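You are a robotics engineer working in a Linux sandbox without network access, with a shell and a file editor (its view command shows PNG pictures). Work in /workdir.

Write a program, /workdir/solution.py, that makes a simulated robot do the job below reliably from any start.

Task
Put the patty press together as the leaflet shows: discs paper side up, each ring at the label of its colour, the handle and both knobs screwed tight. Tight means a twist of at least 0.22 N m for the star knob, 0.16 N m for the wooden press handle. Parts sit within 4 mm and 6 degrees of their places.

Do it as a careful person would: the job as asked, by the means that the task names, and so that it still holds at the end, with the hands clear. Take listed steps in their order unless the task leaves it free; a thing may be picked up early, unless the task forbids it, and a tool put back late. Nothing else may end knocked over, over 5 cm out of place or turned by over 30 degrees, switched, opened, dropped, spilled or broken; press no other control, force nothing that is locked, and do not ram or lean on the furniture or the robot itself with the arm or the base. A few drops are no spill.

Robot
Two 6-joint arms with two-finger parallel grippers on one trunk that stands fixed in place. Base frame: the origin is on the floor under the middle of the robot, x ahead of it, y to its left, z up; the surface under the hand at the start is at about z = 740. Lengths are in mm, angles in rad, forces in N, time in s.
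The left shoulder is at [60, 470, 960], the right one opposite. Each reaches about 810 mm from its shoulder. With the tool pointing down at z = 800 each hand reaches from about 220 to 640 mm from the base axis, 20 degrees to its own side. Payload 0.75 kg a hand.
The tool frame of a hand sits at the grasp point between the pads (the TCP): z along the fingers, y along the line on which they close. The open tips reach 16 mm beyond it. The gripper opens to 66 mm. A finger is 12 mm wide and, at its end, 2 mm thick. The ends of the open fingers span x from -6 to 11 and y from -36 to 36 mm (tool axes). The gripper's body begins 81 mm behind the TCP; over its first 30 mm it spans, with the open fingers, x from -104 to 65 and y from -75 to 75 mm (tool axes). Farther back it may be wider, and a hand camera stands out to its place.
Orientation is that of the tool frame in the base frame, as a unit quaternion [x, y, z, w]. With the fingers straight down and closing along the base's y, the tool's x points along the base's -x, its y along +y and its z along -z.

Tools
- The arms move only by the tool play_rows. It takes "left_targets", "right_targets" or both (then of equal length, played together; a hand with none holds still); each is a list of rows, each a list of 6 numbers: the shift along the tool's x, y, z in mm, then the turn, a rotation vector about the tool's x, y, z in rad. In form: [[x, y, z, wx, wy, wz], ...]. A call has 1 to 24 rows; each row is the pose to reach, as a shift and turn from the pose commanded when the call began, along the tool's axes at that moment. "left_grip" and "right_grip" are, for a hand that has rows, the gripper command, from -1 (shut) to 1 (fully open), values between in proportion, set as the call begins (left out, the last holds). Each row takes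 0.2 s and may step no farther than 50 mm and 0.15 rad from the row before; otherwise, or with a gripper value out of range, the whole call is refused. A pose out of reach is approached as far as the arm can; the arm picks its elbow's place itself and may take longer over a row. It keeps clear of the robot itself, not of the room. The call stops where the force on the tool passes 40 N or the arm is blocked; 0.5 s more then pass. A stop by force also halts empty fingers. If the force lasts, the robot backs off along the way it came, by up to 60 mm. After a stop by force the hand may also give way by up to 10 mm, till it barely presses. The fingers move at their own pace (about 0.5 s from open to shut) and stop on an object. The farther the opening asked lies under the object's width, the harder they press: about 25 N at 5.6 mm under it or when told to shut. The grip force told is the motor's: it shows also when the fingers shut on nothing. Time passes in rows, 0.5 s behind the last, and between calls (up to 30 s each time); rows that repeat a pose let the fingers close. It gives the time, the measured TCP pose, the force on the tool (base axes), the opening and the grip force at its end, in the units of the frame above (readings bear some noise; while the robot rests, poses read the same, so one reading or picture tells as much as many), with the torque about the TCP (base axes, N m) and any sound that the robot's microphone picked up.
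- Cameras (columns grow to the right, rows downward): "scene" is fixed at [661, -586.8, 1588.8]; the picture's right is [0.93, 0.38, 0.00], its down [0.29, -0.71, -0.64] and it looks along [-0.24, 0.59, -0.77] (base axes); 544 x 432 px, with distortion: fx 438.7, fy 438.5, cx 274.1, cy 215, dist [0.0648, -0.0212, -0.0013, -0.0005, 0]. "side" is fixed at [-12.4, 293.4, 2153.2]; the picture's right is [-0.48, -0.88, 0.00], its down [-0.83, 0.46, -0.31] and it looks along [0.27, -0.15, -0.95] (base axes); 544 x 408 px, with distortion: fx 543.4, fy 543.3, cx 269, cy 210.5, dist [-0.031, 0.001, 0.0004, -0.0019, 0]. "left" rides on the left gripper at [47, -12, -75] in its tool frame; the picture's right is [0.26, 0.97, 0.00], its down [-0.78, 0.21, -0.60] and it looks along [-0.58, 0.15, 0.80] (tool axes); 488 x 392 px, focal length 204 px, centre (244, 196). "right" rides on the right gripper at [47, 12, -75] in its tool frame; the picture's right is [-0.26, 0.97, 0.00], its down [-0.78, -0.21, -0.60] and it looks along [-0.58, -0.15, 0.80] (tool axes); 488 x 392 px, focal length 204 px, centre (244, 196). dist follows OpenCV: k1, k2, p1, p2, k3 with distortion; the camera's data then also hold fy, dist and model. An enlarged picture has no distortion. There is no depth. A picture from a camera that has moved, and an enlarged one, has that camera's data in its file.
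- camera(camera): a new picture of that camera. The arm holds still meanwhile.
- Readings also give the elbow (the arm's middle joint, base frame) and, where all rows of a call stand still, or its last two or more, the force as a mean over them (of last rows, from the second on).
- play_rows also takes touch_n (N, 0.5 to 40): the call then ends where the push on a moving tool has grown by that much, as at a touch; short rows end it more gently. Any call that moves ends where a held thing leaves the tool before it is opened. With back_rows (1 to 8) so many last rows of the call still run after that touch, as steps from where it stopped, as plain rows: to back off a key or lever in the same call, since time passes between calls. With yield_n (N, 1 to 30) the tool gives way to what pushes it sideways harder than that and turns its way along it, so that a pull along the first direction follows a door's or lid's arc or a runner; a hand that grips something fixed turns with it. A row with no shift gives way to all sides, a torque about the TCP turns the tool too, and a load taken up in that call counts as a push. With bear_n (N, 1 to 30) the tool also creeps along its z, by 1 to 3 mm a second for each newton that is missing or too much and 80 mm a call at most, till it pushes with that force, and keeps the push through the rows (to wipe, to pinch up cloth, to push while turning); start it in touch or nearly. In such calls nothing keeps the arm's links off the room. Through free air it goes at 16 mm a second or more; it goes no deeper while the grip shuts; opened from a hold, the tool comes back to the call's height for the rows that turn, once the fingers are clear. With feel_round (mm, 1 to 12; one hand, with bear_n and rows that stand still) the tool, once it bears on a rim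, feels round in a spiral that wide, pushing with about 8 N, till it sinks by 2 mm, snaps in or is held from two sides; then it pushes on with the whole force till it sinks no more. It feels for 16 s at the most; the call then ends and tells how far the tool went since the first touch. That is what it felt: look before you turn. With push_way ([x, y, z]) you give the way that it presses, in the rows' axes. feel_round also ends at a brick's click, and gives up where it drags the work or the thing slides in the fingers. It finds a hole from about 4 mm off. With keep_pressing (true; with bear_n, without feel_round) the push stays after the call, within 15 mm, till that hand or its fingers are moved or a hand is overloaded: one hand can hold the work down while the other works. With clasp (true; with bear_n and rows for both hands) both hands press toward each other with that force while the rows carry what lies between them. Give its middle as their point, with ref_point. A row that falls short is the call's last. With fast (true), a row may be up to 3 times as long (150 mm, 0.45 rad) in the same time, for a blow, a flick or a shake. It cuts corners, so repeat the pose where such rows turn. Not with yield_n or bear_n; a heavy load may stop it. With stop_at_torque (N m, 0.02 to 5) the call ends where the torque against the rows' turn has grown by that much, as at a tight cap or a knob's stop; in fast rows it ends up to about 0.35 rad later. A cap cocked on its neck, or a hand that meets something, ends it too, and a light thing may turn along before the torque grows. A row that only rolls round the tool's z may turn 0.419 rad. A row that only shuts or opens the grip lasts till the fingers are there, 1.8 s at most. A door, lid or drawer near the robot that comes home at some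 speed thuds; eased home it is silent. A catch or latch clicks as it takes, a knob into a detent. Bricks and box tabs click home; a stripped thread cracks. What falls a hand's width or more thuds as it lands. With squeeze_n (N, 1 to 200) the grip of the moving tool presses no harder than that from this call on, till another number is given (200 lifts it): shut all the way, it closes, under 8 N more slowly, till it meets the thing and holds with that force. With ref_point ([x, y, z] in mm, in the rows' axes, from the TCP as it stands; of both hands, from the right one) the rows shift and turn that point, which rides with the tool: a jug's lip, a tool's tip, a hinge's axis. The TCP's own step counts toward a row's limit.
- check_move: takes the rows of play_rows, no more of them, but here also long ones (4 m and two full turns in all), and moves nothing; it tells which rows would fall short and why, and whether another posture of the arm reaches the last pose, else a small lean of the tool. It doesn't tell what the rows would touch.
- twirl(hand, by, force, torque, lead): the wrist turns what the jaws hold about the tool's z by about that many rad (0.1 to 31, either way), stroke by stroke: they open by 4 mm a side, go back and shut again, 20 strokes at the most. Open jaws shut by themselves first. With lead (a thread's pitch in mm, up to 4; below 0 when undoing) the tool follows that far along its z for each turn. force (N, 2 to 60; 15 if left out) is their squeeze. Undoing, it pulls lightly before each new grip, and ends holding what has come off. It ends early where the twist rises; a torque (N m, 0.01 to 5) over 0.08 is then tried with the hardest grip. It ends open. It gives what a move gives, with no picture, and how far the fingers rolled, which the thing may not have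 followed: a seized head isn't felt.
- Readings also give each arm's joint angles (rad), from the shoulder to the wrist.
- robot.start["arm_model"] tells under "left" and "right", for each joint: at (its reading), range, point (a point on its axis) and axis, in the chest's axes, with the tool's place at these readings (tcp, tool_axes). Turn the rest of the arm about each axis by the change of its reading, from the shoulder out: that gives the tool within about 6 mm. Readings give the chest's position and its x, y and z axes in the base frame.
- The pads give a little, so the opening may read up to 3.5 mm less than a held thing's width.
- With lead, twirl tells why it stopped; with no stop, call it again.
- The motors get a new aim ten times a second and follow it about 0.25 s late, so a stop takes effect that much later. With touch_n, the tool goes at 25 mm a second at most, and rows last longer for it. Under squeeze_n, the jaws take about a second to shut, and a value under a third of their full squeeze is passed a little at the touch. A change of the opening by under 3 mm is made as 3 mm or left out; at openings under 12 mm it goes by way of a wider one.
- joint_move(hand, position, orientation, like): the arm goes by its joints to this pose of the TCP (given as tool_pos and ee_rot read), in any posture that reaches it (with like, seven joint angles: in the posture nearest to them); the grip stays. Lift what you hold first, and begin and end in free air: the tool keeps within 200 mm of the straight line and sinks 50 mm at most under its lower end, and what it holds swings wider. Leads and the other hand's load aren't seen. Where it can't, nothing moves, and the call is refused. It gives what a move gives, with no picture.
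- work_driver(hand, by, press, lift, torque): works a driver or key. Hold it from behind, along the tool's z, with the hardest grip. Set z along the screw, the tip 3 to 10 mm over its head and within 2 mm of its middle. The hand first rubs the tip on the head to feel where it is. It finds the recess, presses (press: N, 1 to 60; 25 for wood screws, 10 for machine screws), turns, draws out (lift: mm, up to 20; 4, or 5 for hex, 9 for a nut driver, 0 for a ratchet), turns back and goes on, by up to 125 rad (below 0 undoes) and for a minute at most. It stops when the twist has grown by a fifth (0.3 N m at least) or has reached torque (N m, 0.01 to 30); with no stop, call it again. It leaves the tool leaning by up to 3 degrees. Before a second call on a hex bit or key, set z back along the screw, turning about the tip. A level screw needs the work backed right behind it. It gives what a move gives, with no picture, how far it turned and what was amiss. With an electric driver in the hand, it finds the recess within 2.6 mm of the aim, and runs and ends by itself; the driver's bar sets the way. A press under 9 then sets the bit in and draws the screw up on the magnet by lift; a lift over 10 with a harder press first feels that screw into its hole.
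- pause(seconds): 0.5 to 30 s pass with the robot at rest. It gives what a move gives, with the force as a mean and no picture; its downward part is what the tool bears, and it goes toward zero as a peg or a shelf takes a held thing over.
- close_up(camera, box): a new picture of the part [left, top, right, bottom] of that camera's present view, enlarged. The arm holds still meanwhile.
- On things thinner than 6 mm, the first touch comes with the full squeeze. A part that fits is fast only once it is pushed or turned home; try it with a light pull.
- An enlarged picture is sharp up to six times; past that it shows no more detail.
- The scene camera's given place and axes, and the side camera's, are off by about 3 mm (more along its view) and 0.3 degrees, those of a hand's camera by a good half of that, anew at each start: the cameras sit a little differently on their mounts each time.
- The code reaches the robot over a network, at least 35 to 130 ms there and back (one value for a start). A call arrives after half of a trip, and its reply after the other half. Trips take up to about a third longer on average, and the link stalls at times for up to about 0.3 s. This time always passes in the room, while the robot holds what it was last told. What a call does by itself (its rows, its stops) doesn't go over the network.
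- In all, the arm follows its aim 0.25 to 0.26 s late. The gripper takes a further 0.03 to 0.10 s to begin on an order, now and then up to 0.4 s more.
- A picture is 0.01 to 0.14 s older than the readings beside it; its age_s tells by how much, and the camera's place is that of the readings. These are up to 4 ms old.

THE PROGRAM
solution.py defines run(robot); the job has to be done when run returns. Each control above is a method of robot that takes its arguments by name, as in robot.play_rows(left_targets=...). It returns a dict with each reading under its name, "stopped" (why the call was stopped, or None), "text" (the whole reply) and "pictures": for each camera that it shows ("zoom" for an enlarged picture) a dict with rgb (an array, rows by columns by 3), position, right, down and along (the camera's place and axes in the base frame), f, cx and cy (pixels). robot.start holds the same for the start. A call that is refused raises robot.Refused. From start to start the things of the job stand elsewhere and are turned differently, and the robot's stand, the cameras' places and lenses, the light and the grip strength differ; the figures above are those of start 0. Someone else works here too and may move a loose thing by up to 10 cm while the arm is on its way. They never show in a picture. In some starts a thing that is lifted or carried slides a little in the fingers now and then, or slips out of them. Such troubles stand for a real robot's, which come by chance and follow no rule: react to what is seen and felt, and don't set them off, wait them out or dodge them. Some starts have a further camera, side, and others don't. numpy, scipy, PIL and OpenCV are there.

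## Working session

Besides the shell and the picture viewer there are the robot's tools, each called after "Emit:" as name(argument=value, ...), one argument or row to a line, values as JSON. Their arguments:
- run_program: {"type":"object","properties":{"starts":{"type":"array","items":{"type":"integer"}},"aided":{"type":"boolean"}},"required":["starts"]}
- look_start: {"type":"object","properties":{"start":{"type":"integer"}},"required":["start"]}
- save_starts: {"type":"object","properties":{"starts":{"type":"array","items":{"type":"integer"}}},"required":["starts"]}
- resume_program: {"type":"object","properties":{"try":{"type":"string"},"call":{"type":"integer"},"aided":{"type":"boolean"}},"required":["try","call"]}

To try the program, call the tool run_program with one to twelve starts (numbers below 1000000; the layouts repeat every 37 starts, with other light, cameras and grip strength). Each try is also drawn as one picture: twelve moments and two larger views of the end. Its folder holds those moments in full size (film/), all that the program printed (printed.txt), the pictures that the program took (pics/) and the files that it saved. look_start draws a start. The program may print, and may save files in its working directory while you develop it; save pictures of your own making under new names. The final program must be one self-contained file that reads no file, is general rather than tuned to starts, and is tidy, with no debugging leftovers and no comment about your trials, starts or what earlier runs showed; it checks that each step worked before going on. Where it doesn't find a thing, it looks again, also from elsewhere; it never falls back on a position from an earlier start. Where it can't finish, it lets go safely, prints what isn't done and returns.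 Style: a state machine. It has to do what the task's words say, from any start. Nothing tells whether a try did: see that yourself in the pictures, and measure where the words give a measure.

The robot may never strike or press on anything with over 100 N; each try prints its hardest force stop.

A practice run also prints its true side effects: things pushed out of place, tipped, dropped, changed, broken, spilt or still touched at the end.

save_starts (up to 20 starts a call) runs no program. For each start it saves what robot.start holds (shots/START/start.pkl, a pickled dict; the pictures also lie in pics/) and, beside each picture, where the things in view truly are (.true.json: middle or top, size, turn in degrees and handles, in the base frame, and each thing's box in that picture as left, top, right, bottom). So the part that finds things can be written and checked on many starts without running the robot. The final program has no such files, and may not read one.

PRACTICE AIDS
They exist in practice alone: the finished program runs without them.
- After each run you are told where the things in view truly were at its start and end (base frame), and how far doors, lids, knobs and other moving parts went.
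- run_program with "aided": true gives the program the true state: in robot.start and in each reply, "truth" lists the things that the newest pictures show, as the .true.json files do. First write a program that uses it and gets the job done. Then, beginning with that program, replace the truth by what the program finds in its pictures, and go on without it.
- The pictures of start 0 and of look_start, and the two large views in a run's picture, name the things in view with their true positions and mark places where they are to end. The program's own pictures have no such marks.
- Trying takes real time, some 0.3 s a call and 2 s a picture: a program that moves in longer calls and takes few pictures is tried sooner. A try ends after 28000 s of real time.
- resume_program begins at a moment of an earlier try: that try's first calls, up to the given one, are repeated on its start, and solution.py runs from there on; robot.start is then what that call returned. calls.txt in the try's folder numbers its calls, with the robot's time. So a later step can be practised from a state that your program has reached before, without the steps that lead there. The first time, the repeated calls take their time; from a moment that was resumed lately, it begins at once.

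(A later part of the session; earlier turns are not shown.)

View /workdir/tmp/m.png

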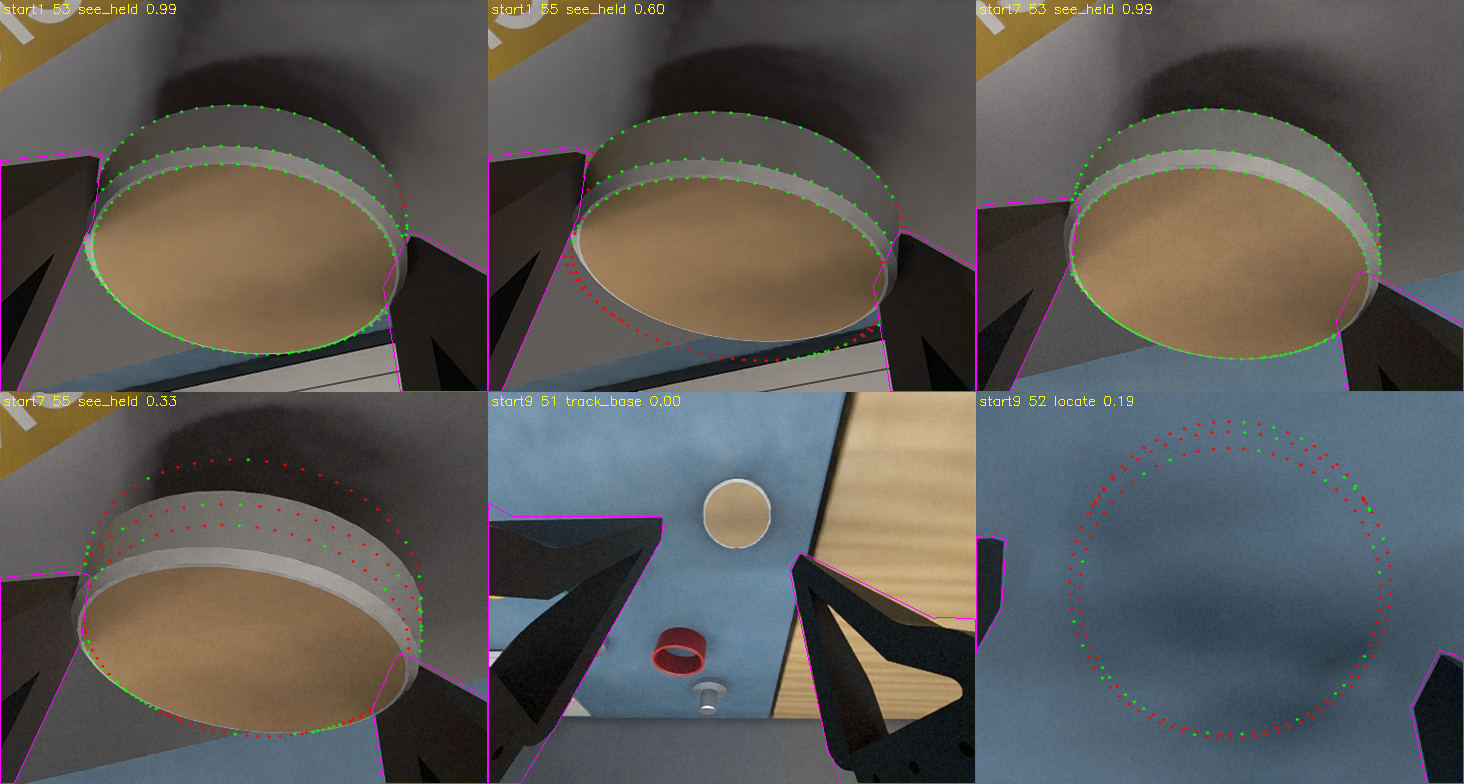

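```bash
cd /workdir && ls && wc -l src/*.py && cat src/a_geom.py src/b_shapes.py src/c_fit.py
```

```text
__pycache__
dev.py
exp
mk
mkexp
pics
py
runs
shots
solution.py
src
start0
sub.py
tmp
tools_montage.py
  111 src/a_geom.py
  100 src/b_shapes.py
  172 src/c_fit.py
  173 src/d_parts.py
   56 src/e_kin.py
  266 src/f_hand.py
  125 src/g_find.py
  247 src/h_world.py
  237 src/i_plan.py
  352 src/j_job.py
 1839 total
import functools
import math
from dataclasses import dataclass, field
from enum import Enum, auto

import cv2
import numpy as np
from scipy.spatial.transform import Rotation

# ---------------------------------------------------------------------------
# Poses: 4 x 4 matrices, in mm
# ---------------------------------------------------------------------------

EX, EY, UP = np.eye(3)
DEG = math.pi / 180
norm = np.linalg.norm


def unit(v):
    return v / np.maximum(norm(v, axis=-1, keepdims=True), 1e-12)


def rot(vector):
    return cv2.Rodrigues(np.asarray(vector, float))[0]


def rotvec(R):
    return Rotation.from_matrix(R).as_rotvec()


def pose(position=(0, 0, 0), R=None):
    T = np.eye(4)
    T[:3, 3] = position
    if R is not None:
        T[:3, :3] = R
    return T


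def inv(T):
    return pose(-T[:3, :3].T @ T[:3, 3], T[:3, :3].T)


def apply(T, points):
    return np.asarray(points, float) @ T[:3, :3].T + T[:3, 3]


def shifted(T, shift):
    return pose(T[:3, 3] + shift, T[:3, :3])


def turned(T, vector, pivot):
    R = rot(vector)
    return pose(pivot + R @ (T[:3, 3] - pivot), R @ T[:3, :3])


def change(A, B):
    """The shift and the turn, as six numbers, that take pose A to pose B."""
    return np.r_[B[:3, 3] - A[:3, 3], rotvec(B[:3, :3] @ A[:3, :3].T)]


def changed(T, step):
    return pose(T[:3, 3] + step[:3], rot(step[3:]) @ T[:3, :3])


def between(A, B, share):
    return changed(A, share * change(A, B))


def apart(A, B):
    """Distance and angle between two poses."""
    return norm(change(A, B).reshape(2, 3), axis=1)


def lever(arm):
    """Maps a small shift and turn of a body at one point to those at a point that lies at arm from it."""
    M = np.eye(6)
    M[:3, 3:] = np.cross(arm, np.eye(3))
    return M


def scatter(side, height, tilt, yaw):
    """A covariance of shift and turn from its standard deviations."""
    return np.diag(np.square([side, side, height, tilt, tilt, yaw]))


def swing(a, b):
    """The smallest turn that takes direction a to direction b."""
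    axis = np.cross(a, b)
    return unit(axis) * math.atan2(norm(axis), a @ b)


def wrap(angle):
    return (angle + math.pi) % (2 * math.pi) - math.pi


def heading(v):
    return math.atan2(v[1], v[0])


def level(angle):
    return np.array([math.cos(angle), math.sin(angle), 0.0])


def upright(position, yaw=0.0):
    return pose(position, rot(yaw * UP))


def pointing(yaw, lean=0.0):
    """Tool axes with the camera looking toward yaw and the fingers leaning out that way."""
    return rot(yaw * UP) @ rot(-lean * EY) @ np.diag([-1.0, 1.0, -1.0])


# ---------------------------------------------------------------------------
# Shapes: solids that hide things, and edges that pictures show
# ---------------------------------------------------------------------------

class Shape:
    def __init__(self):
        self.tubes, self.boxes, self.flanks, self.rows = [], [], [], []

    def edge(self, points, tangents, across, tint=None, weight=1.0):
        """Edge points; tint is the change of colour that is expected along `across`."""
        points = np.asarray(points, float)
        parts = [points, tangents, across, (0, 0, 0) if tint is None else tint]
        self.rows.append(np.hstack([np.broadcast_to(p, points.shape) for p in parts]
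                                   + [np.full((len(points), 1), weight)]))
        return self

    def line(self, a, b, across, spacing=3.0, **how):
        a, b = np.array(a, float), np.array(b, float)
        count = max(2, int(norm(b - a) / spacing))
        share = (np.arange(count)[:, None] + 1) / (count + 1)
        return self.edge(a + share * (b - a), unit(b - a), across, **how)

    def rectangle(self, x0, x1, y0, y1, z, **how):
        self.line((x0, y0, z), (x1, y0, z), -EY, **how).line((x0, y1, z), (x1, y1, z), EY, **how)
        return self.line((x0, y0, z), (x0, y1, z), -EX, **how).line((x1, y0, z), (x1, y1, z), EX, **how)

    def circle(self, radius, z, x=0.0, count=72, **how):
        angle = np.arange(count) * 2 * math.pi / count
        out = np.stack([np.cos(angle), np.sin(angle), 0 * angle], 1)
        return self.edge(radius * out + (x, 0, z), np.cross(UP, out), out, **how)

    def flank(self, r0, z0, r1, z1, x=0.0, spacing=2.0, tint=(0, 0, 0), weight=1.0):
        """The outline of a cone or cylinder, which depends on where it is seen from."""
        count = max(1, int(math.hypot(z1 - z0, r1 - r0) / spacing))
        for share in (np.arange(count) + 0.5) / count:
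            self.flanks.append((x, r0 + share * (r1 - r0), z0 + share * (z1 - z0),
                                (r1 - r0) / (z1 - z0), *tint, weight))
        return self

    def tube(self, inner, outer, z0, z1, x=0.0):
        self.tubes.append((x, inner, outer, z0, z1))
        return self

    def box(self, low, high):
        self.boxes.append((np.array(low, float), np.array(high, float)))
        return self

    def edges(self, eye):
        """Rows of point, tangent, across, tint and weight, as seen from eye."""
        rows = list(self.rows)
        if self.flanks:
            flanks = np.array(self.flanks)
            x, radius, z, slope = flanks.T[:4]
            middle = np.stack([x, 0 * x, z], 1)
            sight = eye - middle
            cosine = (radius + slope * sight[:, 2]) / np.maximum(norm(sight[:, :2], axis=1), 1e-6)
            for sign in (1, -1):
                angle = np.arctan2(sight[:, 1], sight[:, 0]) + sign * np.arccos(np.clip(cosine, -1, 1))
                out = np.stack([np.cos(angle), np.sin(angle), 0 * angle], 1)
                rows.append(np.hstack([middle + radius[:, None] * out, unit(slope[:, None] * out + UP),
                                       out, flanks[:, 4:]])[np.abs(cosine) < 0.95])
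        return np.vstack(rows)

    def hides(self, points, eye, margin=-0.3):
        """Which points lie behind the shape, grown by margin (all in its own frame)."""
        ray = eye - points
        ray = np.where(np.abs(ray) < 1e-9, 1e-9, ray)
        hidden = np.zeros(len(points), bool)
        for low, high in self.boxes:
            a, b = (low - margin - points) / ray, (high + margin - points) / ray
            hidden |= np.minimum(np.maximum(a, b).min(1), 1) > np.maximum(np.minimum(a, b).max(1), 0)
        square = (ray[:, :2] ** 2).sum(1)
        for x, inner, outer, z0, z1 in self.tubes:
            off = points[:, :2] - (x, 0)
            nearest = -(off * ray[:, :2]).sum(1) / square
            miss = (off ** 2).sum(1) - nearest ** 2 * square
            half = np.sqrt(np.maximum((outer + margin) ** 2 - miss, 0) / square)
            bore = np.sqrt(np.maximum(max(inner - margin, 0) ** 2 * (inner > 0) - miss, 0) / square)
            a, b = (z0 - margin - points[:, 2]) / ray[:, 2], (z1 + margin - points[:, 2]) / ray[:, 2]
            enter = np.maximum(np.maximum(np.minimum(a, b), nearest - half), 0)
            leave = np.minimum(np.minimum(np.maximum(a, b), nearest + half), 1)
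            hidden |= (leave > enter) & ((enter < nearest - bore) | (leave > nearest + bore))
        return hidden

    def skin(self, spacing):
        """Points all over the surface."""
        def steps(low, high):
            return np.linspace(low, high, max(2, math.ceil((high - low) / spacing) + 1))

        points = []
        for low, high in self.boxes:
            grid = np.stack(np.meshgrid(*map(steps, low, high)), -1).reshape(-1, 3)
            points.append(grid[((grid == low) | (grid == high)).any(1)])
        for x, inner, outer, z0, z1 in self.tubes:
            ends = [(radius, z) for radius in steps(inner, outer)[:-1] for z in (z0, z1)]
            for radius, z in ends + [(outer, z) for z in steps(z0, z1)]:
                angle = steps(0, 2 * math.pi * radius)[1:] / max(radius, 1e-6)
                points.append(np.stack([x + radius * np.cos(angle), radius * np.sin(angle), z + 0 * angle], 1))
        return np.vstack(points)

# ---------------------------------------------------------------------------
# Fitting a shape to pictures
# ---------------------------------------------------------------------------

class Picture:
    """A picture of a hand's camera; `place` is the camera's pose in the frame that fits are made in."""

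    def __init__(self, data, place):
        self.f, self.middle = float(data["f"]), np.array([data["cx"], data["cy"]], float) - 0.5
        self.rgb, self.place = np.ascontiguousarray(data["rgb"]), place
        self.size = np.array(self.rgb.shape[1::-1])
        self.smooth = cv2.GaussianBlur(self.rgb.astype(np.float32), (0, 0), 0.7)
        self.covered = np.zeros(self.rgb.shape[:2], np.uint8)

    def table(self):
        """The colour of the blue table top in this picture's light."""
        colours = self.smooth[::4, ::4].reshape(-1, 3) + 4
        blue = (colours[:, 2] > 1.2 * colours[:, 0]) & (colours[:, 1] > 1.1 * colours[:, 0])
        return np.median(colours[blue], axis=0) if blue.sum() > 50 else np.array([85.0, 108.0, 125.0])

    def project(self, points):
        local = apply(inv(self.place), points)
        return self.middle + self.f * local[..., :2] / np.maximum(local[..., 2:], 1e-3)

    def rays(self, pixels):
        flat = (np.asarray(pixels, float) - self.middle) / self.f
        return np.concatenate([flat, np.ones_like(flat[..., :1])], -1) @ self.place[:3, :3].T

    def shows(self, pixels, border=3):
        inside = ((pixels >= border) & (pixels <= self.size - 1 - border)).all(-1)
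        spot = np.clip(np.round(pixels), 0, self.size - 1).astype(int)
        return inside & (self.covered[spot[..., 1], spot[..., 0]] == 0)

    def sample(self, pixels, image=None):
        pixels = np.clip(pixels, -1e4, 1e4).astype(np.float32)
        return cv2.remap(self.smooth if image is None else image, pixels[..., 0], pixels[..., 1],
                         cv2.INTER_LINEAR, borderMode=cv2.BORDER_REPLICATE)

    def cover(self, points):
        """Masks what lies behind the convex hull of points."""
        points = points[(points - self.place[:3, 3]) @ self.place[:3, 2] > 2]
        if len(points):
            corners = np.clip(self.project(points), -8000, 8000).astype(np.int32)
            cv2.fillConvexPoly(self.covered, cv2.convexHull(corners), 1)


class Outline:
    """The edge points of a shape that one picture can show, with their directions in the picture."""

    def __init__(self, picture, shape, T, others=()):
        eye = picture.place[:3, 3]
        own_eye = apply(inv(T), eye)
        rows = shape.edges(own_eye)
        points = apply(T, rows[:, :3])
        keep = ~shape.hides(rows[:, :3], own_eye)
        self.whole = rows[keep, 12].sum()
        keep &= picture.shows(picture.project(points)) & ((points - eye) @ picture.place[:3, 2] > 15)
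        for other, place, margin in others:
            back = inv(place)
            keep &= ~other.hides(apply(back, points), apply(back, eye), margin)
        rows, points = rows[keep], points[keep]
        self.picture, self.local, self.tint, self.weight = picture, rows[:, :3], rows[:, 9:12], rows[:, 12]
        self.pixels = picture.project(points)
        self.along = unit(picture.project(points + 0.1 * rows[:, 3:6] @ T[:3, :3].T) - self.pixels)
        normal = self.along[:, ::-1] * (1, -1)
        outward = picture.project(points + 0.1 * rows[:, 6:9] @ T[:3, :3].T) - self.pixels
        self.normal = normal * np.where((normal * outward).sum(1) < 0, -1, 1)[:, None]

    def contrast(self, rise):
        """How well changes of colour per pixel, a row for each point, suit its edge."""
        size = norm(rise, axis=-1)
        tinted = np.abs(self.tint).sum(1) > 0
        wanted = np.einsum("nsc,nc->ns", rise, self.tint)
        return size, np.where(tinted[:, None], np.clip(3 * wanted, 0, size), size)

    def candidates(self, reach, most=4):
        """Offsets along the normals at which the picture has edges, and the edges' worth."""
        steps = np.arange(-reach - 1.5, reach + 1.6, 0.5)
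        spots = self.pixels[:, None] + steps[:, None] * self.normal[:, None]
        profile = sum(self.picture.sample(spots + k * self.along[:, None]) for k in (-1.5, -0.5, 0.5, 1.5)) / 4
        size, suits = self.contrast(profile[:, 2:] - profile[:, :-2])
        before, here, after = size[:, :-2], size[:, 1:-1], size[:, 2:]
        peak = (here >= before) & (here > after) & self.picture.shows(spots[:, 2:-2], 1)
        worth = np.where(peak, np.maximum(suits[:, 1:-1] - 1.5, 0), 0)
        worth = worth / (worth + 6) * (0.25 + 0.75 * here / np.maximum(here, cv2.dilate(here, np.ones((1, 13))) + 1e-6))
        offset = steps[2:-2] + 0.25 * (before - after) / np.minimum(before - 2 * here + after, -1e-6)
        best = np.argsort(-worth * np.exp(-(steps[2:-2] / (1.5 * reach)) ** 2), axis=1)[:, :most]
        return np.take_along_axis(offset, best, 1), np.take_along_axis(worth, best, 1)

    def slopes(self, T):
        """Change of each point's offset per shift and turn of the shape."""
        points = apply(T, self.local)
        axes = self.picture.place[:3, :3]
        local = (points - self.picture.place[:3, 3]) @ axes
        depth = local[:, 2:]
        grad = np.hstack([self.normal, -(self.normal * local[:, :2]).sum(1, keepdims=True) / depth])
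        grad = (self.picture.f * grad / depth) @ axes.T
        return np.hstack([grad, np.cross(points - T[:3, 3], grad)])


@dataclass
class Fit:
    """A pose with the covariance of its shift and turn."""
    T: np.ndarray
    spread: np.ndarray
    support: float = 0.0    # share of the edge points in view that lie on an edge of the picture
    count: float = 0.0      # number of those
    shown: float = 0.0      # share of the edge points that are in view


DAMPING = np.diag([0, 0, 0, 1500, 1500, 1500])


def refine(pictures, shape, prior, start=None, others=(), reach=6.0):
    """Moves the shape from start (else from the prior fit) till its edges lie on the pictures' edges."""
    stiffness = np.linalg.inv(prior.spread)
    T = prior.T if start is None else start
    widest = min(p.f for p in pictures)
    for wide in [w for w in (reach, reach / 2, reach / 4) if w > 2.5] + [2.5, 2.0]:
        outlines = [o for o in (Outline(p, shape, T, others) for p in pictures) if len(o.local)]
        if sum(len(o.local) for o in outlines) < 8:
            return Fit(prior.T, prior.spread)
        scales = [(o.picture.f / widest if wide > 2.5 else 1.0) for o in outlines]
        found = [o.candidates(round(2 * wide * s) / 2) for o, s in zip(outlines, scales)]
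        for blur in (0.6, 0.45, 0.35, 0.3):
            normal, pull = stiffness.copy(), -stiffness @ change(prior.T, T)
            support = total = 0.0
            for outline, scale, (offset, worth) in zip(outlines, scales, found):
                moved = ((outline.picture.project(apply(T, outline.local)) - outline.pixels) * outline.normal).sum(1)
                miss = offset - moved[:, None]
                width = blur * wide * scale
                belief = worth * np.exp(-0.5 * (miss / width) ** 2)
                share = belief / (belief.sum(1, keepdims=True) + 0.15) * outline.weight[:, None]
                slopes = outline.slopes(T)
                noise = 4 * width ** 2
                normal += (slopes * share.sum(1)[:, None]).T @ slopes / noise
                pull += slopes.T @ (share * miss).sum(1) / noise
                support += ((belief.max(1) > 0.08) * outline.weight).sum()
                total += outline.weight.sum()
            T = changed(T, np.linalg.solve(normal + DAMPING, pull))
    return Fit(T, np.linalg.inv(normal), support / total, support, total / sum(o.whole for o in outlines))


def sweep(picture, shape, starts, reach, others=(), most=3):
    """Slides each start's outline over the picture and returns the best placed poses."""
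    rises = [cv2.Sobel(picture.smooth, cv2.CV_32F, *d, scale=0.125) for d in ((1, 0), (0, 1))]
    stride = max(1.5, reach / 14)
    rises = [cv2.GaussianBlur(r, (0, 0), stride / 2) * (0.5 + stride / 2) for r in rises]
    steps = np.arange(-reach, reach + 0.1, stride)
    shifts = np.stack(np.meshgrid(steps, steps), -1).reshape(-1, 2)
    found = []
    for T in starts:
        outline = Outline(picture, shape, T, others)
        if len(outline.local) < 8:
            continue
        every = slice(None, None, len(outline.local) // 160 + 1)
        outline.tint, weight, normal = outline.tint[every], outline.weight[every], outline.normal[every]
        spots = outline.pixels[every, None] + shifts
        across = sum(picture.sample(spots, r) * normal[:, None, k, None] for k, r in enumerate(rises))
        suits = outline.contrast(across)[1]
        worth = np.where(picture.shows(spots, 1), suits / (suits + 8), 0.15)
        score = (weight @ worth / weight.sum()).reshape(len(steps), -1)
        score = (score * (score >= cv2.dilate(score, np.ones((5, 5))))).ravel()
        middle = outline.pixels.mean(0)
        for k in np.argsort(-score)[:most]:
            turn = swing(*unit(picture.rays([middle, middle + shifts[k]])))
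            found.append((score[k], turned(T, turn, picture.place[:3, 3])))
    found.sort(key=lambda f: -f[0])
    return [T for _, T in found[:most]]
```

```bash
cd /workdir && cat src/d_parts.py src/e_kin.py
```

```text
# ---------------------------------------------------------------------------
# The parts, the leaflet and the gripper
# ---------------------------------------------------------------------------

TABLE = 740.0
REGION = np.array([(150, -700), (900, 700)])
PLATE, PIN_X, PIN_TOP, POST_X, POST_TOP = 14.0, 78.0, 4.6, 137.0, 100.0
TINTS = {"red": unit(np.array([2.0, -1, -1])), "yellow": unit(np.array([1.0, 0.4, -1.4])),
         "green": unit(np.array([-1.0, 1.4, -0.4]))}
LIGHTER = unit(np.ones(3))
LABEL_X, LABEL_Y = dict(zip(TINTS, (-PIN_X, 0.0, PIN_X))), -44.0


def base_shape():
    """Its origin is on the plate at the middle pin; x runs from the red label to the green one."""
    shape = Shape().box((-159.2, -55, -PLATE), (159.2, 39, 0)).rectangle(-159.2, 159.2, -55, 39, 0, spacing=4)
    for colour, x in LABEL_X.items():
        shape.rectangle(x - 28, x + 28, LABEL_Y - 9.2, LABEL_Y + 9.2, 0, tint=-TINTS[colour], spacing=2.5)
        shape.tube(0, 3.6, 0, PIN_TOP, x).circle(2.6, PIN_TOP, x, 12, weight=0.4).circle(3.6, 0, x, 16, weight=0.4)
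    for x in (-POST_X, POST_X):
        shape.tube(0, 4.9, 0, POST_TOP, x).flank(4.9, 3, 4.9, POST_TOP - 12, x, spacing=3)
        shape.circle(4.9, 0, x, 16, weight=0.5).circle(3.9, POST_TOP, x, 16, weight=0.5)
    return shape


def disc_shape():
    return (Shape().tube(0, 25, 0, 7.7).tube(0, 23.7, 0, 9).flank(25, 0, 25, 7.7)
            .circle(23.25, 9).circle(25, 7.7).circle(25, 0))


def ring_shape():
    return (Shape().tube(26, 29.5, 1, 25).tube(27, 29.5, 0, 26).flank(29.5, 0, 29.5, 26)
            .circle(29.5, 26).circle(29.5, 0).circle(27, 26).circle(26, 25).circle(26, 1))


def follower_shape():
    return (Shape().tube(0, 24.8, 0, 8.8).tube(0, 11.9, 0, 35).tube(0, 10.9, 0, 36)
            .flank(25, 1.2, 25, 9).flank(11.9, 11, 11.9, 35).circle(25, 9).circle(25, 1.2)
            .circle(11.9, 11, count=36).circle(11.9, 35, count=36).circle(10.9, 36, count=36))


def sleeve_shape():
    return (Shape().tube(5.65, 11, 0, 45.1).tube(6.65, 11, 0, 46).flank(11, 0, 11, 46).circle(11, 0, count=36)
            .circle(10.95, 46, count=36).circle(6.65, 46, count=36).circle(5.65, 45.1, count=36))


def spring_shape():
    """The wire ends on its x axis."""
    shape = Shape().tube(7.2, 8.9, 0, 26).flank(9.2, 1, 9.2, 26, weight=0.6).circle(9.2, 1.3, count=24, weight=0.6)
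    angle = -(np.arange(36)[:, None] + 0.5) * 10 * DEG
    out = np.hstack([np.cos(angle), np.sin(angle), 0 * angle])
    for radius, z in ((6.1, 28.7), (6.85, 29.8), (8.35, 29.8), (9.1, 28.7)):
        shape.edge(radius * out + (z + 0.5 * angle) * UP, np.cross(UP, out), out)
    return shape


def knob_shape():
    """A lobe lies on its x axis."""
    shape = Shape().tube(0, 16.2, 9, 20.8).tube(0, 13.6, 9, 24).tube(0, 8, 0, 9)
    angle = np.arange(72)[:, None] * 5 * DEG
    out = np.hstack([np.cos(angle), np.sin(angle), 0 * angle])
    for mean, wave, z in ((14.8, 1.2, 24), (17.6, 1.4, 20.8), (17.6, 1.4, 9)):
        radius = mean + wave * np.cos(6 * angle)
        shape.edge(radius * out + z * UP, unit(radius * np.cross(UP, out) - 6 * wave * np.sin(6 * angle) * out), out)
    return shape


def handle_shape():
    """Its origin is at the narrow end, where the thread is."""
    profile = [(13.12, 0), (13.15, 16.3), (17.17, 26.4), (18.2, 36.5), (16.2, 44.6), (9.0, 48.7)]
    shape = Shape().circle(5.2, 0, count=16).circle(*profile[0], count=36).circle(*profile[-1], count=24)
    shape.circle(*profile[-2], count=36, weight=0.4).circle(*profile[-3], count=36, weight=0.2)
    for low, high in zip(profile, profile[1:]):
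        shape.flank(*low, *high, spacing=1.5)
        radii, heights = np.linspace(low, high, 4).T
        for k in range(3):
            shape.tube(0, radii[k:k + 2].min(), *heights[k:k + 2])
    return shape


def bar_shape(x=155.0, y=17.0, H=12.0, hx=POST_X, r=6.25, sr=4.0, sh=24.0):
    shape = Shape().box((-x, -y, 0), (x, y, H)).rectangle(-x, x, -y, y, H).rectangle(-x, x, -y, y, 0, weight=0.5)
    shape.circle(r, H, -hx, 36).circle(r, H, hx, 36)
    return shape.tube(0, sr, H, sh).flank(sr, H, sr, sh - 1).circle(sr - 0.5, sh, count=16).circle(sr, H, count=16)


def leaflet_shape():
    """The sheet; its origin is the middle of its lower edge, and x points through it to the back."""
    shape = Shape().box((0, -210, 0), (2, 210, 297))
    for a, b, across in (((-210, 0), (210, 0), -UP), ((-210, 297), (210, 297), UP),
                         ((-210, 0), (-210, 297), -EY), ((210, 0), (210, 297), EY)):
        shape.line((0, *a), (0, *b), across, spacing=8, tint=-unit(np.array([2.0, 1, 0])))
    return shape


def fingertip_shape(width):
    """The edges by which the fingertips stand out in the hand's own camera."""
    shape = Shape()
    for sign in (1, -1):
        near, far, outer, far_root, near_root = (
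            (x, sign * (width / 2 + y), z) for x, y, z in
            ((8.3, -0.07, 15.7), (-1.56, -0.07, 15.7), (8.3, 1.65, 15.7), (-11.9, 2.75, -14), (14.2, 14.8, -14)))
        shape.line(near, far, UP - sign * EY, 0.8, tint=LIGHTER).line(near, outer, UP, 0.6, tint=LIGHTER)
        shape.line(far, far_root, -EX - sign * EY, 1.5, tint=LIGHTER)
        shape.line(outer, near_root, EX + sign * EY, 1.5, tint=LIGHTER)
    return shape


def finger_hulls(width):
    """Corners of the convex pieces of both fingers, in tool axes."""
    blade = [(8.6, -0.3, 16), (8.6, 2, 16), (-1.9, -0.3, 16), (-1.9, 2, 16),
             (-25.5, 6.2, -55), (21, 6, -50), (21.5, 27, -45), (-21, 27, -45), (-25.5, 27, -55)]
    root = [(x, y, z) for y in (5, 27) for x, z in
            ((20, -43), (26, -44), (30, -48), (31, -54), (26, -60), (26, -80), (-22, -80), (-22, -55))]
    return [(np.array(hull, float) + (0, width / 2, 0)) * (1, sign, 1) for hull in (blade, root) for sign in (1, -1)]


def finger_skin(width):
    """Points on the outer faces of the fingers, in tool axes."""
    z = np.r_[15.7:-30:-3.5, -34:-72:-7]
    marks = (-50, -14, 15.7)
    low, high, thick = (np.interp(z, marks, ends) for ends in ((-25, -11.9, -1.6), (28, 14.2, 8.3), (27, 14.8, 1.7)))
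    return np.array([(x0 + a * (x1 - x0), sign * (width / 2 + b * y), depth)
                     for depth, x0, x1, y in zip(z, low, high, thick) for sign in (1, -1)
                     for a, b in ((0, 0.3), (0, 1), (0.25, 1), (0.5, 1), (0.75, 1), (1, 1), (1, 0.3))])


GRIPPER_BODY = (Shape().box((-30, -77, -100), (30, 77, -72)).box((30, -34, -100), (67, 34, -71))
                .box((-111, -30, -152), (-30, 30, -94)).box((-38, -36, -240), (38, 36, -100)).skin(10.0))
WIDE_F, WIDE_SIZE = 204.1, np.array([488, 392])


def camera_mount(side):
    sign = 1 if side == "left" else -1
    along = unit(np.array([-0.5763, 0.153 * sign, 0.8027]))
    right = unit(np.cross(along, UP) * np.sign(np.cross(along, UP)[1]))
    return pose((47, -12 * sign, -75), np.stack([right, np.cross(along, right), along], 1))


@dataclass(eq=False)
class Kind:
    """A kind of part. Its origin is at its foot, and z is up when it stands as it does in the press."""
    name: str
    shape: Shape
    radius: float
    height: float
    rim: float              # height of the edges that stand out from above
    grip: float             # height at which the pads take it
    width: float            # across the jaws
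    looks: tuple            # ranges of brightness, warmth and greenness against the table
    yaws: tuple = (0.0,)    # turns about z that look different
    sure: float = 0.62      # support from which a fit in an enlarged picture is believed

    def __post_init__(self):
        self.skin = self.shape.skin(4.0)


STEEL = ((-0.6, 1.5), (0.1, 0.52), (-0.12, 0.08))
DISC = Kind("disc", disc_shape(), 25, 9, 9, 5.5, 50, ((-0.1, 0.9), (0.45, 1.2), (-0.12, 0.12)))
RINGS = {colour: Kind(colour + " ring", ring_shape(), 29.5, 26, 26, 17, 59, looks) for colour, looks in (
    ("red", ((-1.4, 0.2), (0.45, 2.2), (-1.2, -0.2))),
    ("yellow", ((-1.1, 0.5), (0.6, 2.2), (0.03, 0.6))),
    ("green", ((-1.4, 0.2), (-0.3, 0.45), (0.14, 0.9))))}
FOLLOWER = Kind("follower", follower_shape(), 25, 36, 9, 26, 24, STEEL)
SLEEVE = Kind("sleeve", sleeve_shape(), 11, 46, 46, 33, 22, ((-1.8, -0.2), (-0.2, 0.35), (-0.1, 0.1)))
BAR = Kind("bar", bar_shape(), 17, 24, 12, 6.5, 34, STEEL, tuple(np.arange(0, 180, 3) * DEG))
HANDLE = Kind("handle", handle_shape(), 18.2, 49, 37, 34, 36, ((-1.2, 0.3), (0.5, 1.5), (-0.25, 0.03)))
SPRING = Kind("spring", spring_shape(), 9.3, 30, 29, 18, 18.5, ((-0.9, 1.0), (0.03, 0.45), (-0.1, 0.08)),
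              tuple(np.arange(0, 360, 90) * DEG), 0.55)
KNOB = Kind("knob", knob_shape(), 19, 24, 21, 16, 33, ((-1.4, 0.0), (0.0, 0.42), (-0.1, 0.08)),
            tuple(np.arange(0, 60, 12) * DEG), 0.55)
BASE = Kind("base", base_shape(), 0, POST_TOP, 0, 0, 0, STEEL, tuple(np.arange(0, 360, 4) * DEG))

# ---------------------------------------------------------------------------
# Arm kinematics
# ---------------------------------------------------------------------------

class Linkage:
    """A six-joint arm with a spherical wrist. Joint angles are those of a right arm."""

    def __init__(self, start, side):
        model = start["arm_model"][side]
        used = [0, 1, 3, 4, 5, 6]
        points = np.array(model["point"], float) + start["chest position"]
        self.signs = np.array([-1, 1, 1, -1, 1, -1] if side == "left" else [1] * 6)
        self.limits = np.sort(np.array(model["range"])[used] * self.signs[:, None], axis=1)
        self.shoulder, upper = points[1], points[3] - points[1]
        self.upper, self.fore = norm(upper), norm(points[5] - points[3])
        self.hand = norm(np.array(model["tcp"]) + start["chest position"] - points[5])
        self.crook = math.atan2(norm(upper[:2]), upper[2]) - model["at"][1]
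        self.used = used

    def angles(self, reading):
        return np.array(reading)[self.used] * self.signs

    def forward(self, q):
        waist = rot(q[0] * UP)
        elbow = self.shoulder + self.upper * waist @ rot((q[1] + self.crook) * EY) @ UP
        R = waist @ rot((q[1] + q[2]) * EY)
        wrist = elbow + self.fore * R[:, 2]
        R = R @ rot(q[3] * UP) @ rot(q[4] * EY) @ rot(q[5] * UP)
        return pose(wrist + self.hand * R[:, 2], R)

    def wrist(self, T):
        return T[:3, 3] - self.hand * T[:3, 2]

    def slopes(self, q):
        """Shift and turn of the tool per turn of each joint."""
        here = self.forward(q)
        return np.stack([change(here, self.forward(q + step)) for step in 1e-5 * np.eye(6)], 1) / 1e-5

    def inverse(self, T):
        """Joint angles with the elbow up and the wrist bent down; out of reach, the arm is straight."""
        reach = self.wrist(T) - self.shoulder
        span = norm(reach)
        cosine = min(1.0, (span ** 2 - self.upper ** 2 - self.fore ** 2) / (2 * self.upper * self.fore))
        bend = math.acos(cosine)
        lift = (math.atan2(norm(reach[:2]), reach[2]) - self.crook
                - math.atan2(self.fore * math.sin(bend), self.upper + self.fore * cosine))
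        waist, elbow = heading(reach), bend + self.crook
        W = (rot(waist * UP) @ rot((lift + elbow) * EY)).T @ T[:3, :3]
        return np.array([waist, lift, elbow, math.atan2(W[1, 2], W[0, 2]),
                         math.acos(np.clip(W[2, 2], -1, 1)), math.atan2(W[2, 1], -W[2, 0])])

    def slack(self, q):
        """How far (rad) a posture is from the joints' ends and from postures that are hard to steer."""
        ends = min((q - self.limits[:, 0]).min(), (self.limits[:, 1] - q).min())
        return min(3 * ends, (q[2] - self.crook - 0.2) / 2, q[4] - 0.2, 1.9 - abs(q[3]))
```

```bash
cd /workdir && cat src/f_hand.py
```

```text
# ---------------------------------------------------------------------------
# Calibration: a Kalman filter over both arms' errors and the place of the base
# ---------------------------------------------------------------------------

class Calibration:
    """Each arm has lasting joint offsets, offsets that change with its posture, and an offset of the tool."""

    LASTING = np.array([14, 8, 8, 35, 25, 50]) / 1000
    PASSING = np.array([1.5, 2.5, 2.5, 6, 6, 5]) / 1000
    TOOL = np.array([0.8, 0.8, 0.8, 0.004, 0.004, 0.004])
    FLOOR = scatter(0.12, 0.12, 0.0008, 0.0008)
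    ARMS = {"left": slice(0, 18), "right": slice(18, 36)}
    BASE = slice(36, 39)

    def __init__(self):
        arm = np.r_[self.LASTING, self.PASSING, self.TOOL]
        self.x, self.P = np.zeros(39), np.diag(np.r_[arm, arm, 0, 0, 0] ** 2)

    def offsets(self, side):
        lasting, passing, tool = self.x[self.ARMS[side]].reshape(3, 6)
        return lasting + passing, changed(np.eye(4), tool)

    def travel(self, side, angle):
        """Forgets what holds only near a posture, as the joints turn by angle."""
        keep, renew = np.ones(39), np.zeros(39)
        rows = np.arange(39)[self.ARMS[side]][6:12]
        keep[rows] = math.exp(-angle / 0.8 - 0.01)
        renew[rows] = (1 - keep[rows] ** 2) * self.PASSING ** 2
        self.x, self.P = keep * self.x, self.P * np.outer(keep, keep) + np.diag(renew)

    @property
    def base(self):
        x, y, yaw = self.x[self.BASE]
        return upright((x, y, TABLE + PLATE), yaw)

    def put_base(self, T, side, yaw):
        self.x[self.BASE] = T[0, 3], T[1, 3], heading(T[:, 0])
        self.P[self.BASE], self.P[:, self.BASE] = 0, 0
        self.loosen_base(side, yaw)

    def loosen_base(self, side, yaw):
        self.P[self.BASE, self.BASE] += np.diag(np.square([side, side, yaw]))

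    def slopes(self, hand, T, on_base):
        """How the pose at which a hand's camera finds a thing changes with the state."""
        H = np.zeros((6, 39))
        joints = hand.link.slopes(hand.q + self.offsets(hand.side)[0])
        tool = np.kron(np.eye(2), hand.T[:3, :3])
        H[:, self.ARMS[hand.side]] = -lever(T[:3, 3] - hand.T[:3, 3]) @ np.hstack([joints, joints, tool])
        if on_base:
            H[:, self.BASE] = lever(T[:3, 3] - self.base[:3, 3])[:, [0, 1, 5]]
        return H

    def expect(self, hand, T, own, on_base=False):
        """Where the camera should find a thing at T whose own pose has the covariance own."""
        H = self.slopes(hand, T, on_base)
        return Fit(T, H @ self.P @ H.T + own + self.FLOOR)

    def learn(self, hand, prior, fit, on_base=False):
        """Takes in a fit that was made from an expected pose; returns the thing's pose in the room."""
        seen = inv(hand.T) @ fit.T
        gain = self.P @ self.slopes(hand, prior.T, on_base).T @ np.linalg.inv(prior.spread)
        self.x = self.x + gain @ change(prior.T, fit.T)
        kept = np.linalg.inv(np.linalg.inv(prior.spread) + np.linalg.inv(
            np.linalg.inv(np.linalg.inv(fit.spread) - np.linalg.inv(prior.spread) * 0.999) + self.FLOOR))
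        self.P = self.P - gain @ (prior.spread - kept) @ gain.T
        return hand.T @ seen


# ---------------------------------------------------------------------------
# A hand with its camera
# ---------------------------------------------------------------------------

OPEN = 66.0


class Trouble(Exception):
    """A step didn't work."""


class Stopped(Trouble):
    """The robot ended a move early."""


class Hand:
    """Moves by joint angles, ahead of the goal by what friction holds each joint back."""

    LAG = np.array([[-3.2, 3.2], [-21, 6], [-8, 10], [-3.5, 3], [-7, 3], [-2, 5]]) / 1000
    NOISE, ENCODER = np.array([0.15, 0.15, 0.15, 0.002, 0.002, 0.002]), 0.0005

    def __init__(self, robot, side, calibration):
        self.robot, self.side, self.calibration = robot, side, calibration
        self.link = Linkage(robot.start, side)
        self.mount, self.measured = camera_mount(side), False
        self.q = self.link.angles(robot.start[side + "_joint angles"])
        self.take(robot.start)
        self.command, self.goal, self.lag = self.q.copy(), self.q.copy(), np.zeros(6)

    def take(self, reply):
        read = pose(reply[self.side + "_tool_pos"], Rotation.from_quat(reply[self.side + "_ee_rot"]).as_matrix())
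        before, q = self.q, self.link.angles(reply[self.side + "_joint angles"])
        slopes = self.link.slopes(q) / self.NOISE[:, None]
        miss = change(self.link.forward(q), read) / self.NOISE
        self.q = q + np.linalg.solve(slopes.T @ slopes + np.eye(6) / self.ENCODER ** 2, slopes.T @ miss)
        self.calibration.travel(self.side, norm(self.q - before))
        self.width, self.squeeze = reply[self.side + "_gripper_width"], reply[self.side + "_grasp_force"]
        self.force, self.torque = (np.array(reply[self.side + key]) for key in ("_ft_force", "_wrist_torque"))
        self.reply = reply

    def pose_at(self, q):
        offsets, tool = self.calibration.offsets(self.side)
        return self.link.forward(q + offsets) @ tool

    def angles_for(self, T):
        offsets, tool = self.calibration.offsets(self.side)
        return self.link.inverse(T @ inv(tool)) - offsets

    @property
    def T(self):
        """The true pose of the tool, as far as it is known."""
        return self.pose_at(self.q)

    @property
    def aim(self):
        """The pose that the tool was last sent to."""
        return self.pose_at(self.goal)

    def send(self, commands, width=None, **options):
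        """Plays commanded joint angles as rows."""
        if width is not None:
            options[self.side + "_grip"] = float(np.clip(2 * width / OPEN - 1, -1, 1))
        for first in range(0, len(commands), 24):
            back = inv(self.link.forward(self.command))
            rows = [change(np.eye(4), back @ self.link.forward(q)).tolist() for q in commands[first:first + 24]]
            reply = self.robot.play_rows(**{self.side + "_targets": rows}, **options)
            self.command = commands[first:first + 24][-1]
            self.take(reply)
            if reply["stopped"]:
                self.command, self.goal, self.lag = self.q.copy(), self.q.copy(), np.zeros(6)
                raise Stopped(reply["stopped"])

    def follow(self, postures, **options):
        commands = []
        for q in postures:
            step = q - self.goal
            self.lag = np.where(step > 3e-4, self.LAG[:, 1], np.where(step < -3e-4, self.LAG[:, 0], self.lag))
            self.goal = q
            commands.append(q + self.lag)
        self.send(commands + commands[-1:], **options)

    def line(self, start, end, step):
        """The postures along a straight line."""
        distance, angle = apart(start, end)
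        count = max(1, math.ceil(max(distance / step, angle / 0.08)))
        return [self.angles_for(between(start, end, (k + 1) / count)) for k in range(count)]

    def arc(self, start, end, step=28.0):
        """The postures between two poses as each joint turns evenly."""
        first, last, count = self.angles_for(start), self.angles_for(end), 1
        while True:
            postures = np.linspace(first, last, count + 1)
            poses = [self.link.forward(q) for q in postures]
            if all(d < step and a < step / 280 for d, a in map(apart, poses, poses[1:])):
                return list(postures[1:])
            count += 1 + count // 4

    def glide(self, *stops, step=20.0, **options):
        """Goes along straight lines."""
        self.follow([q for pair in zip((self.aim, *stops), stops) for q in self.line(*pair, step)], **options)

    def sweep_to(self, T, **options):
        self.follow(self.arc(self.aim, T), **options)

    def rise(self, height, step=15.0, **options):
        self.glide(shifted(self.aim, height * UP), step=step, **options)

    def come_down_to(self, T):
        """Goes to a pose from straight above, allowing for what the tool now lacks to its aim."""
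        T = shifted(T, self.aim[:3, 3] - self.T[:3, 3])
        self.glide(shifted(T, max(10.0, self.aim[2, 3] - T[2, 3] - 10) * UP), T, step=10.0)

    def lower(self, point, height, stride=10.0):
        """Presses down till something holds the tool up; returns how far above height a point (tool axes) ends."""
        above, behind = apply(self.T, point)[2] - height, 0.0
        while behind < 3.5 and above > -5:
            drop = min(stride, max(3.0, above + 1))
            self.rise(-drop, 5.0)
            short = drop - above + (above := apply(self.T, point)[2] - height)
            behind = behind + short if short > 0.25 * drop else 0.0
        return above

    def circle(self, point, angle, sink, step=0.1, **options):
        """Turns about the vertical through a point (tool axes) and sinks meanwhile."""
        start, count = self.aim, math.ceil(abs(angle) / step)
        shares = np.arange(1, count + 1) / count
        self.follow([self.angles_for(shifted(turned(start, share * angle * UP, apply(start, point)), -share * sink * UP))
                     for share in shares], **options)

    def trim(self, point, target, tolerance=0.5, way=None):
        """Brings a point (tool axes) over target with the wrist alone; returns what is still missing.

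        With way, a pair of a direction in tool axes and a heading, it lines those up as well.
        The arm ignores very small moves, so each goes by way of a slight roll.
        """
        before = self.q
        for attempt in range(7):
            here = apply(self.T, point)
            miss = (target - here)[:2]
            slopes = (lever(here - self.T[:3, 3]) @ self.link.slopes(self.q))[[0, 1, 5], 3:]
            if way is None:
                slopes[2], miss = UP, np.r_[miss, 0]
            else:
                slopes[2], miss = POST_X * slopes[2], np.r_[miss, POST_X * wrap(way[1] - heading(self.T[:3, :3] @ way[0]))]
            if norm(miss) < tolerance or attempt == 6:
                break
            command = self.command + np.r_[0, 0, 0, np.clip(np.linalg.solve(slopes, 0.85 * miss), -0.04, 0.04)]
            self.send([command + (0, 0, 0, 0, 0, 0.04), command, command])
        self.goal = self.goal + self.q - before
        self.lag = self.command - self.goal
        return norm(miss)

    def grip(self, width):
        self.send([self.command] * 5, width)

    def picture(self, data):
        """A picture of this hand's camera, placed in tool axes and with the fingers masked."""
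        picture = Picture(data, self.mount)
        for hull in finger_hulls(self.width):
            picture.cover(hull)
        return picture

    def look(self):
        """A wide picture, placed in the room."""
        return self.placed(self.picture(self.robot.camera(camera=self.side)["pictures"][self.side]))

    def look_at(self, points):
        """An enlarged picture round points, all in tool axes."""
        local = apply(inv(self.mount), points)
        pixels = WIDE_SIZE / 2 + WIDE_F * local[:, :2] / np.maximum(local[:, 2:], 10)
        low, high = np.clip(pixels.min(0) - 12, 0, WIDE_SIZE), np.clip(pixels.max(0) + 12, 0, WIDE_SIZE)
        half = WIDE_SIZE / 2 * np.clip(((high - low) / WIDE_SIZE).max(), 0.18, 1)
        middle = np.clip((low + high) / 2, half, WIDE_SIZE - half)
        box = [int(v) for v in np.r_[middle - half, middle + half]]
        return self.picture(self.robot.close_up(camera=self.side, box=box)["pictures"]["zoom"])

    def look_closely(self, kind, T):
        """An enlarged picture of a part in the room."""
        return self.placed(self.look_at(apply(inv(self.T) @ T, kind.skin)))

    def placed(self, picture):
        picture.place = self.T @ self.mount
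        return picture

    def find_mount(self):
        """Measures where the camera sits, from the open fingertips; False if they aren't made out."""
        shape = fingertip_shape(self.width)
        picture = self.look_at([(x, y, z) for x in (-14, 16) for y in (-44, 44) for z in (0, 16)])
        picture.covered[:] = 0
        prior = Fit(np.eye(4), scatter(1.6, 1.6, 0.003, 0.003))
        fit = max((refine([picture], shape, prior, T, reach=8) for T in sweep(picture, shape, [prior.T], 18)),
                  key=lambda f: f.support, default=prior)
        if fit.support > 0.7:
            self.mount = inv(fit.T) @ self.mount
        return fit.support > 0.7
```

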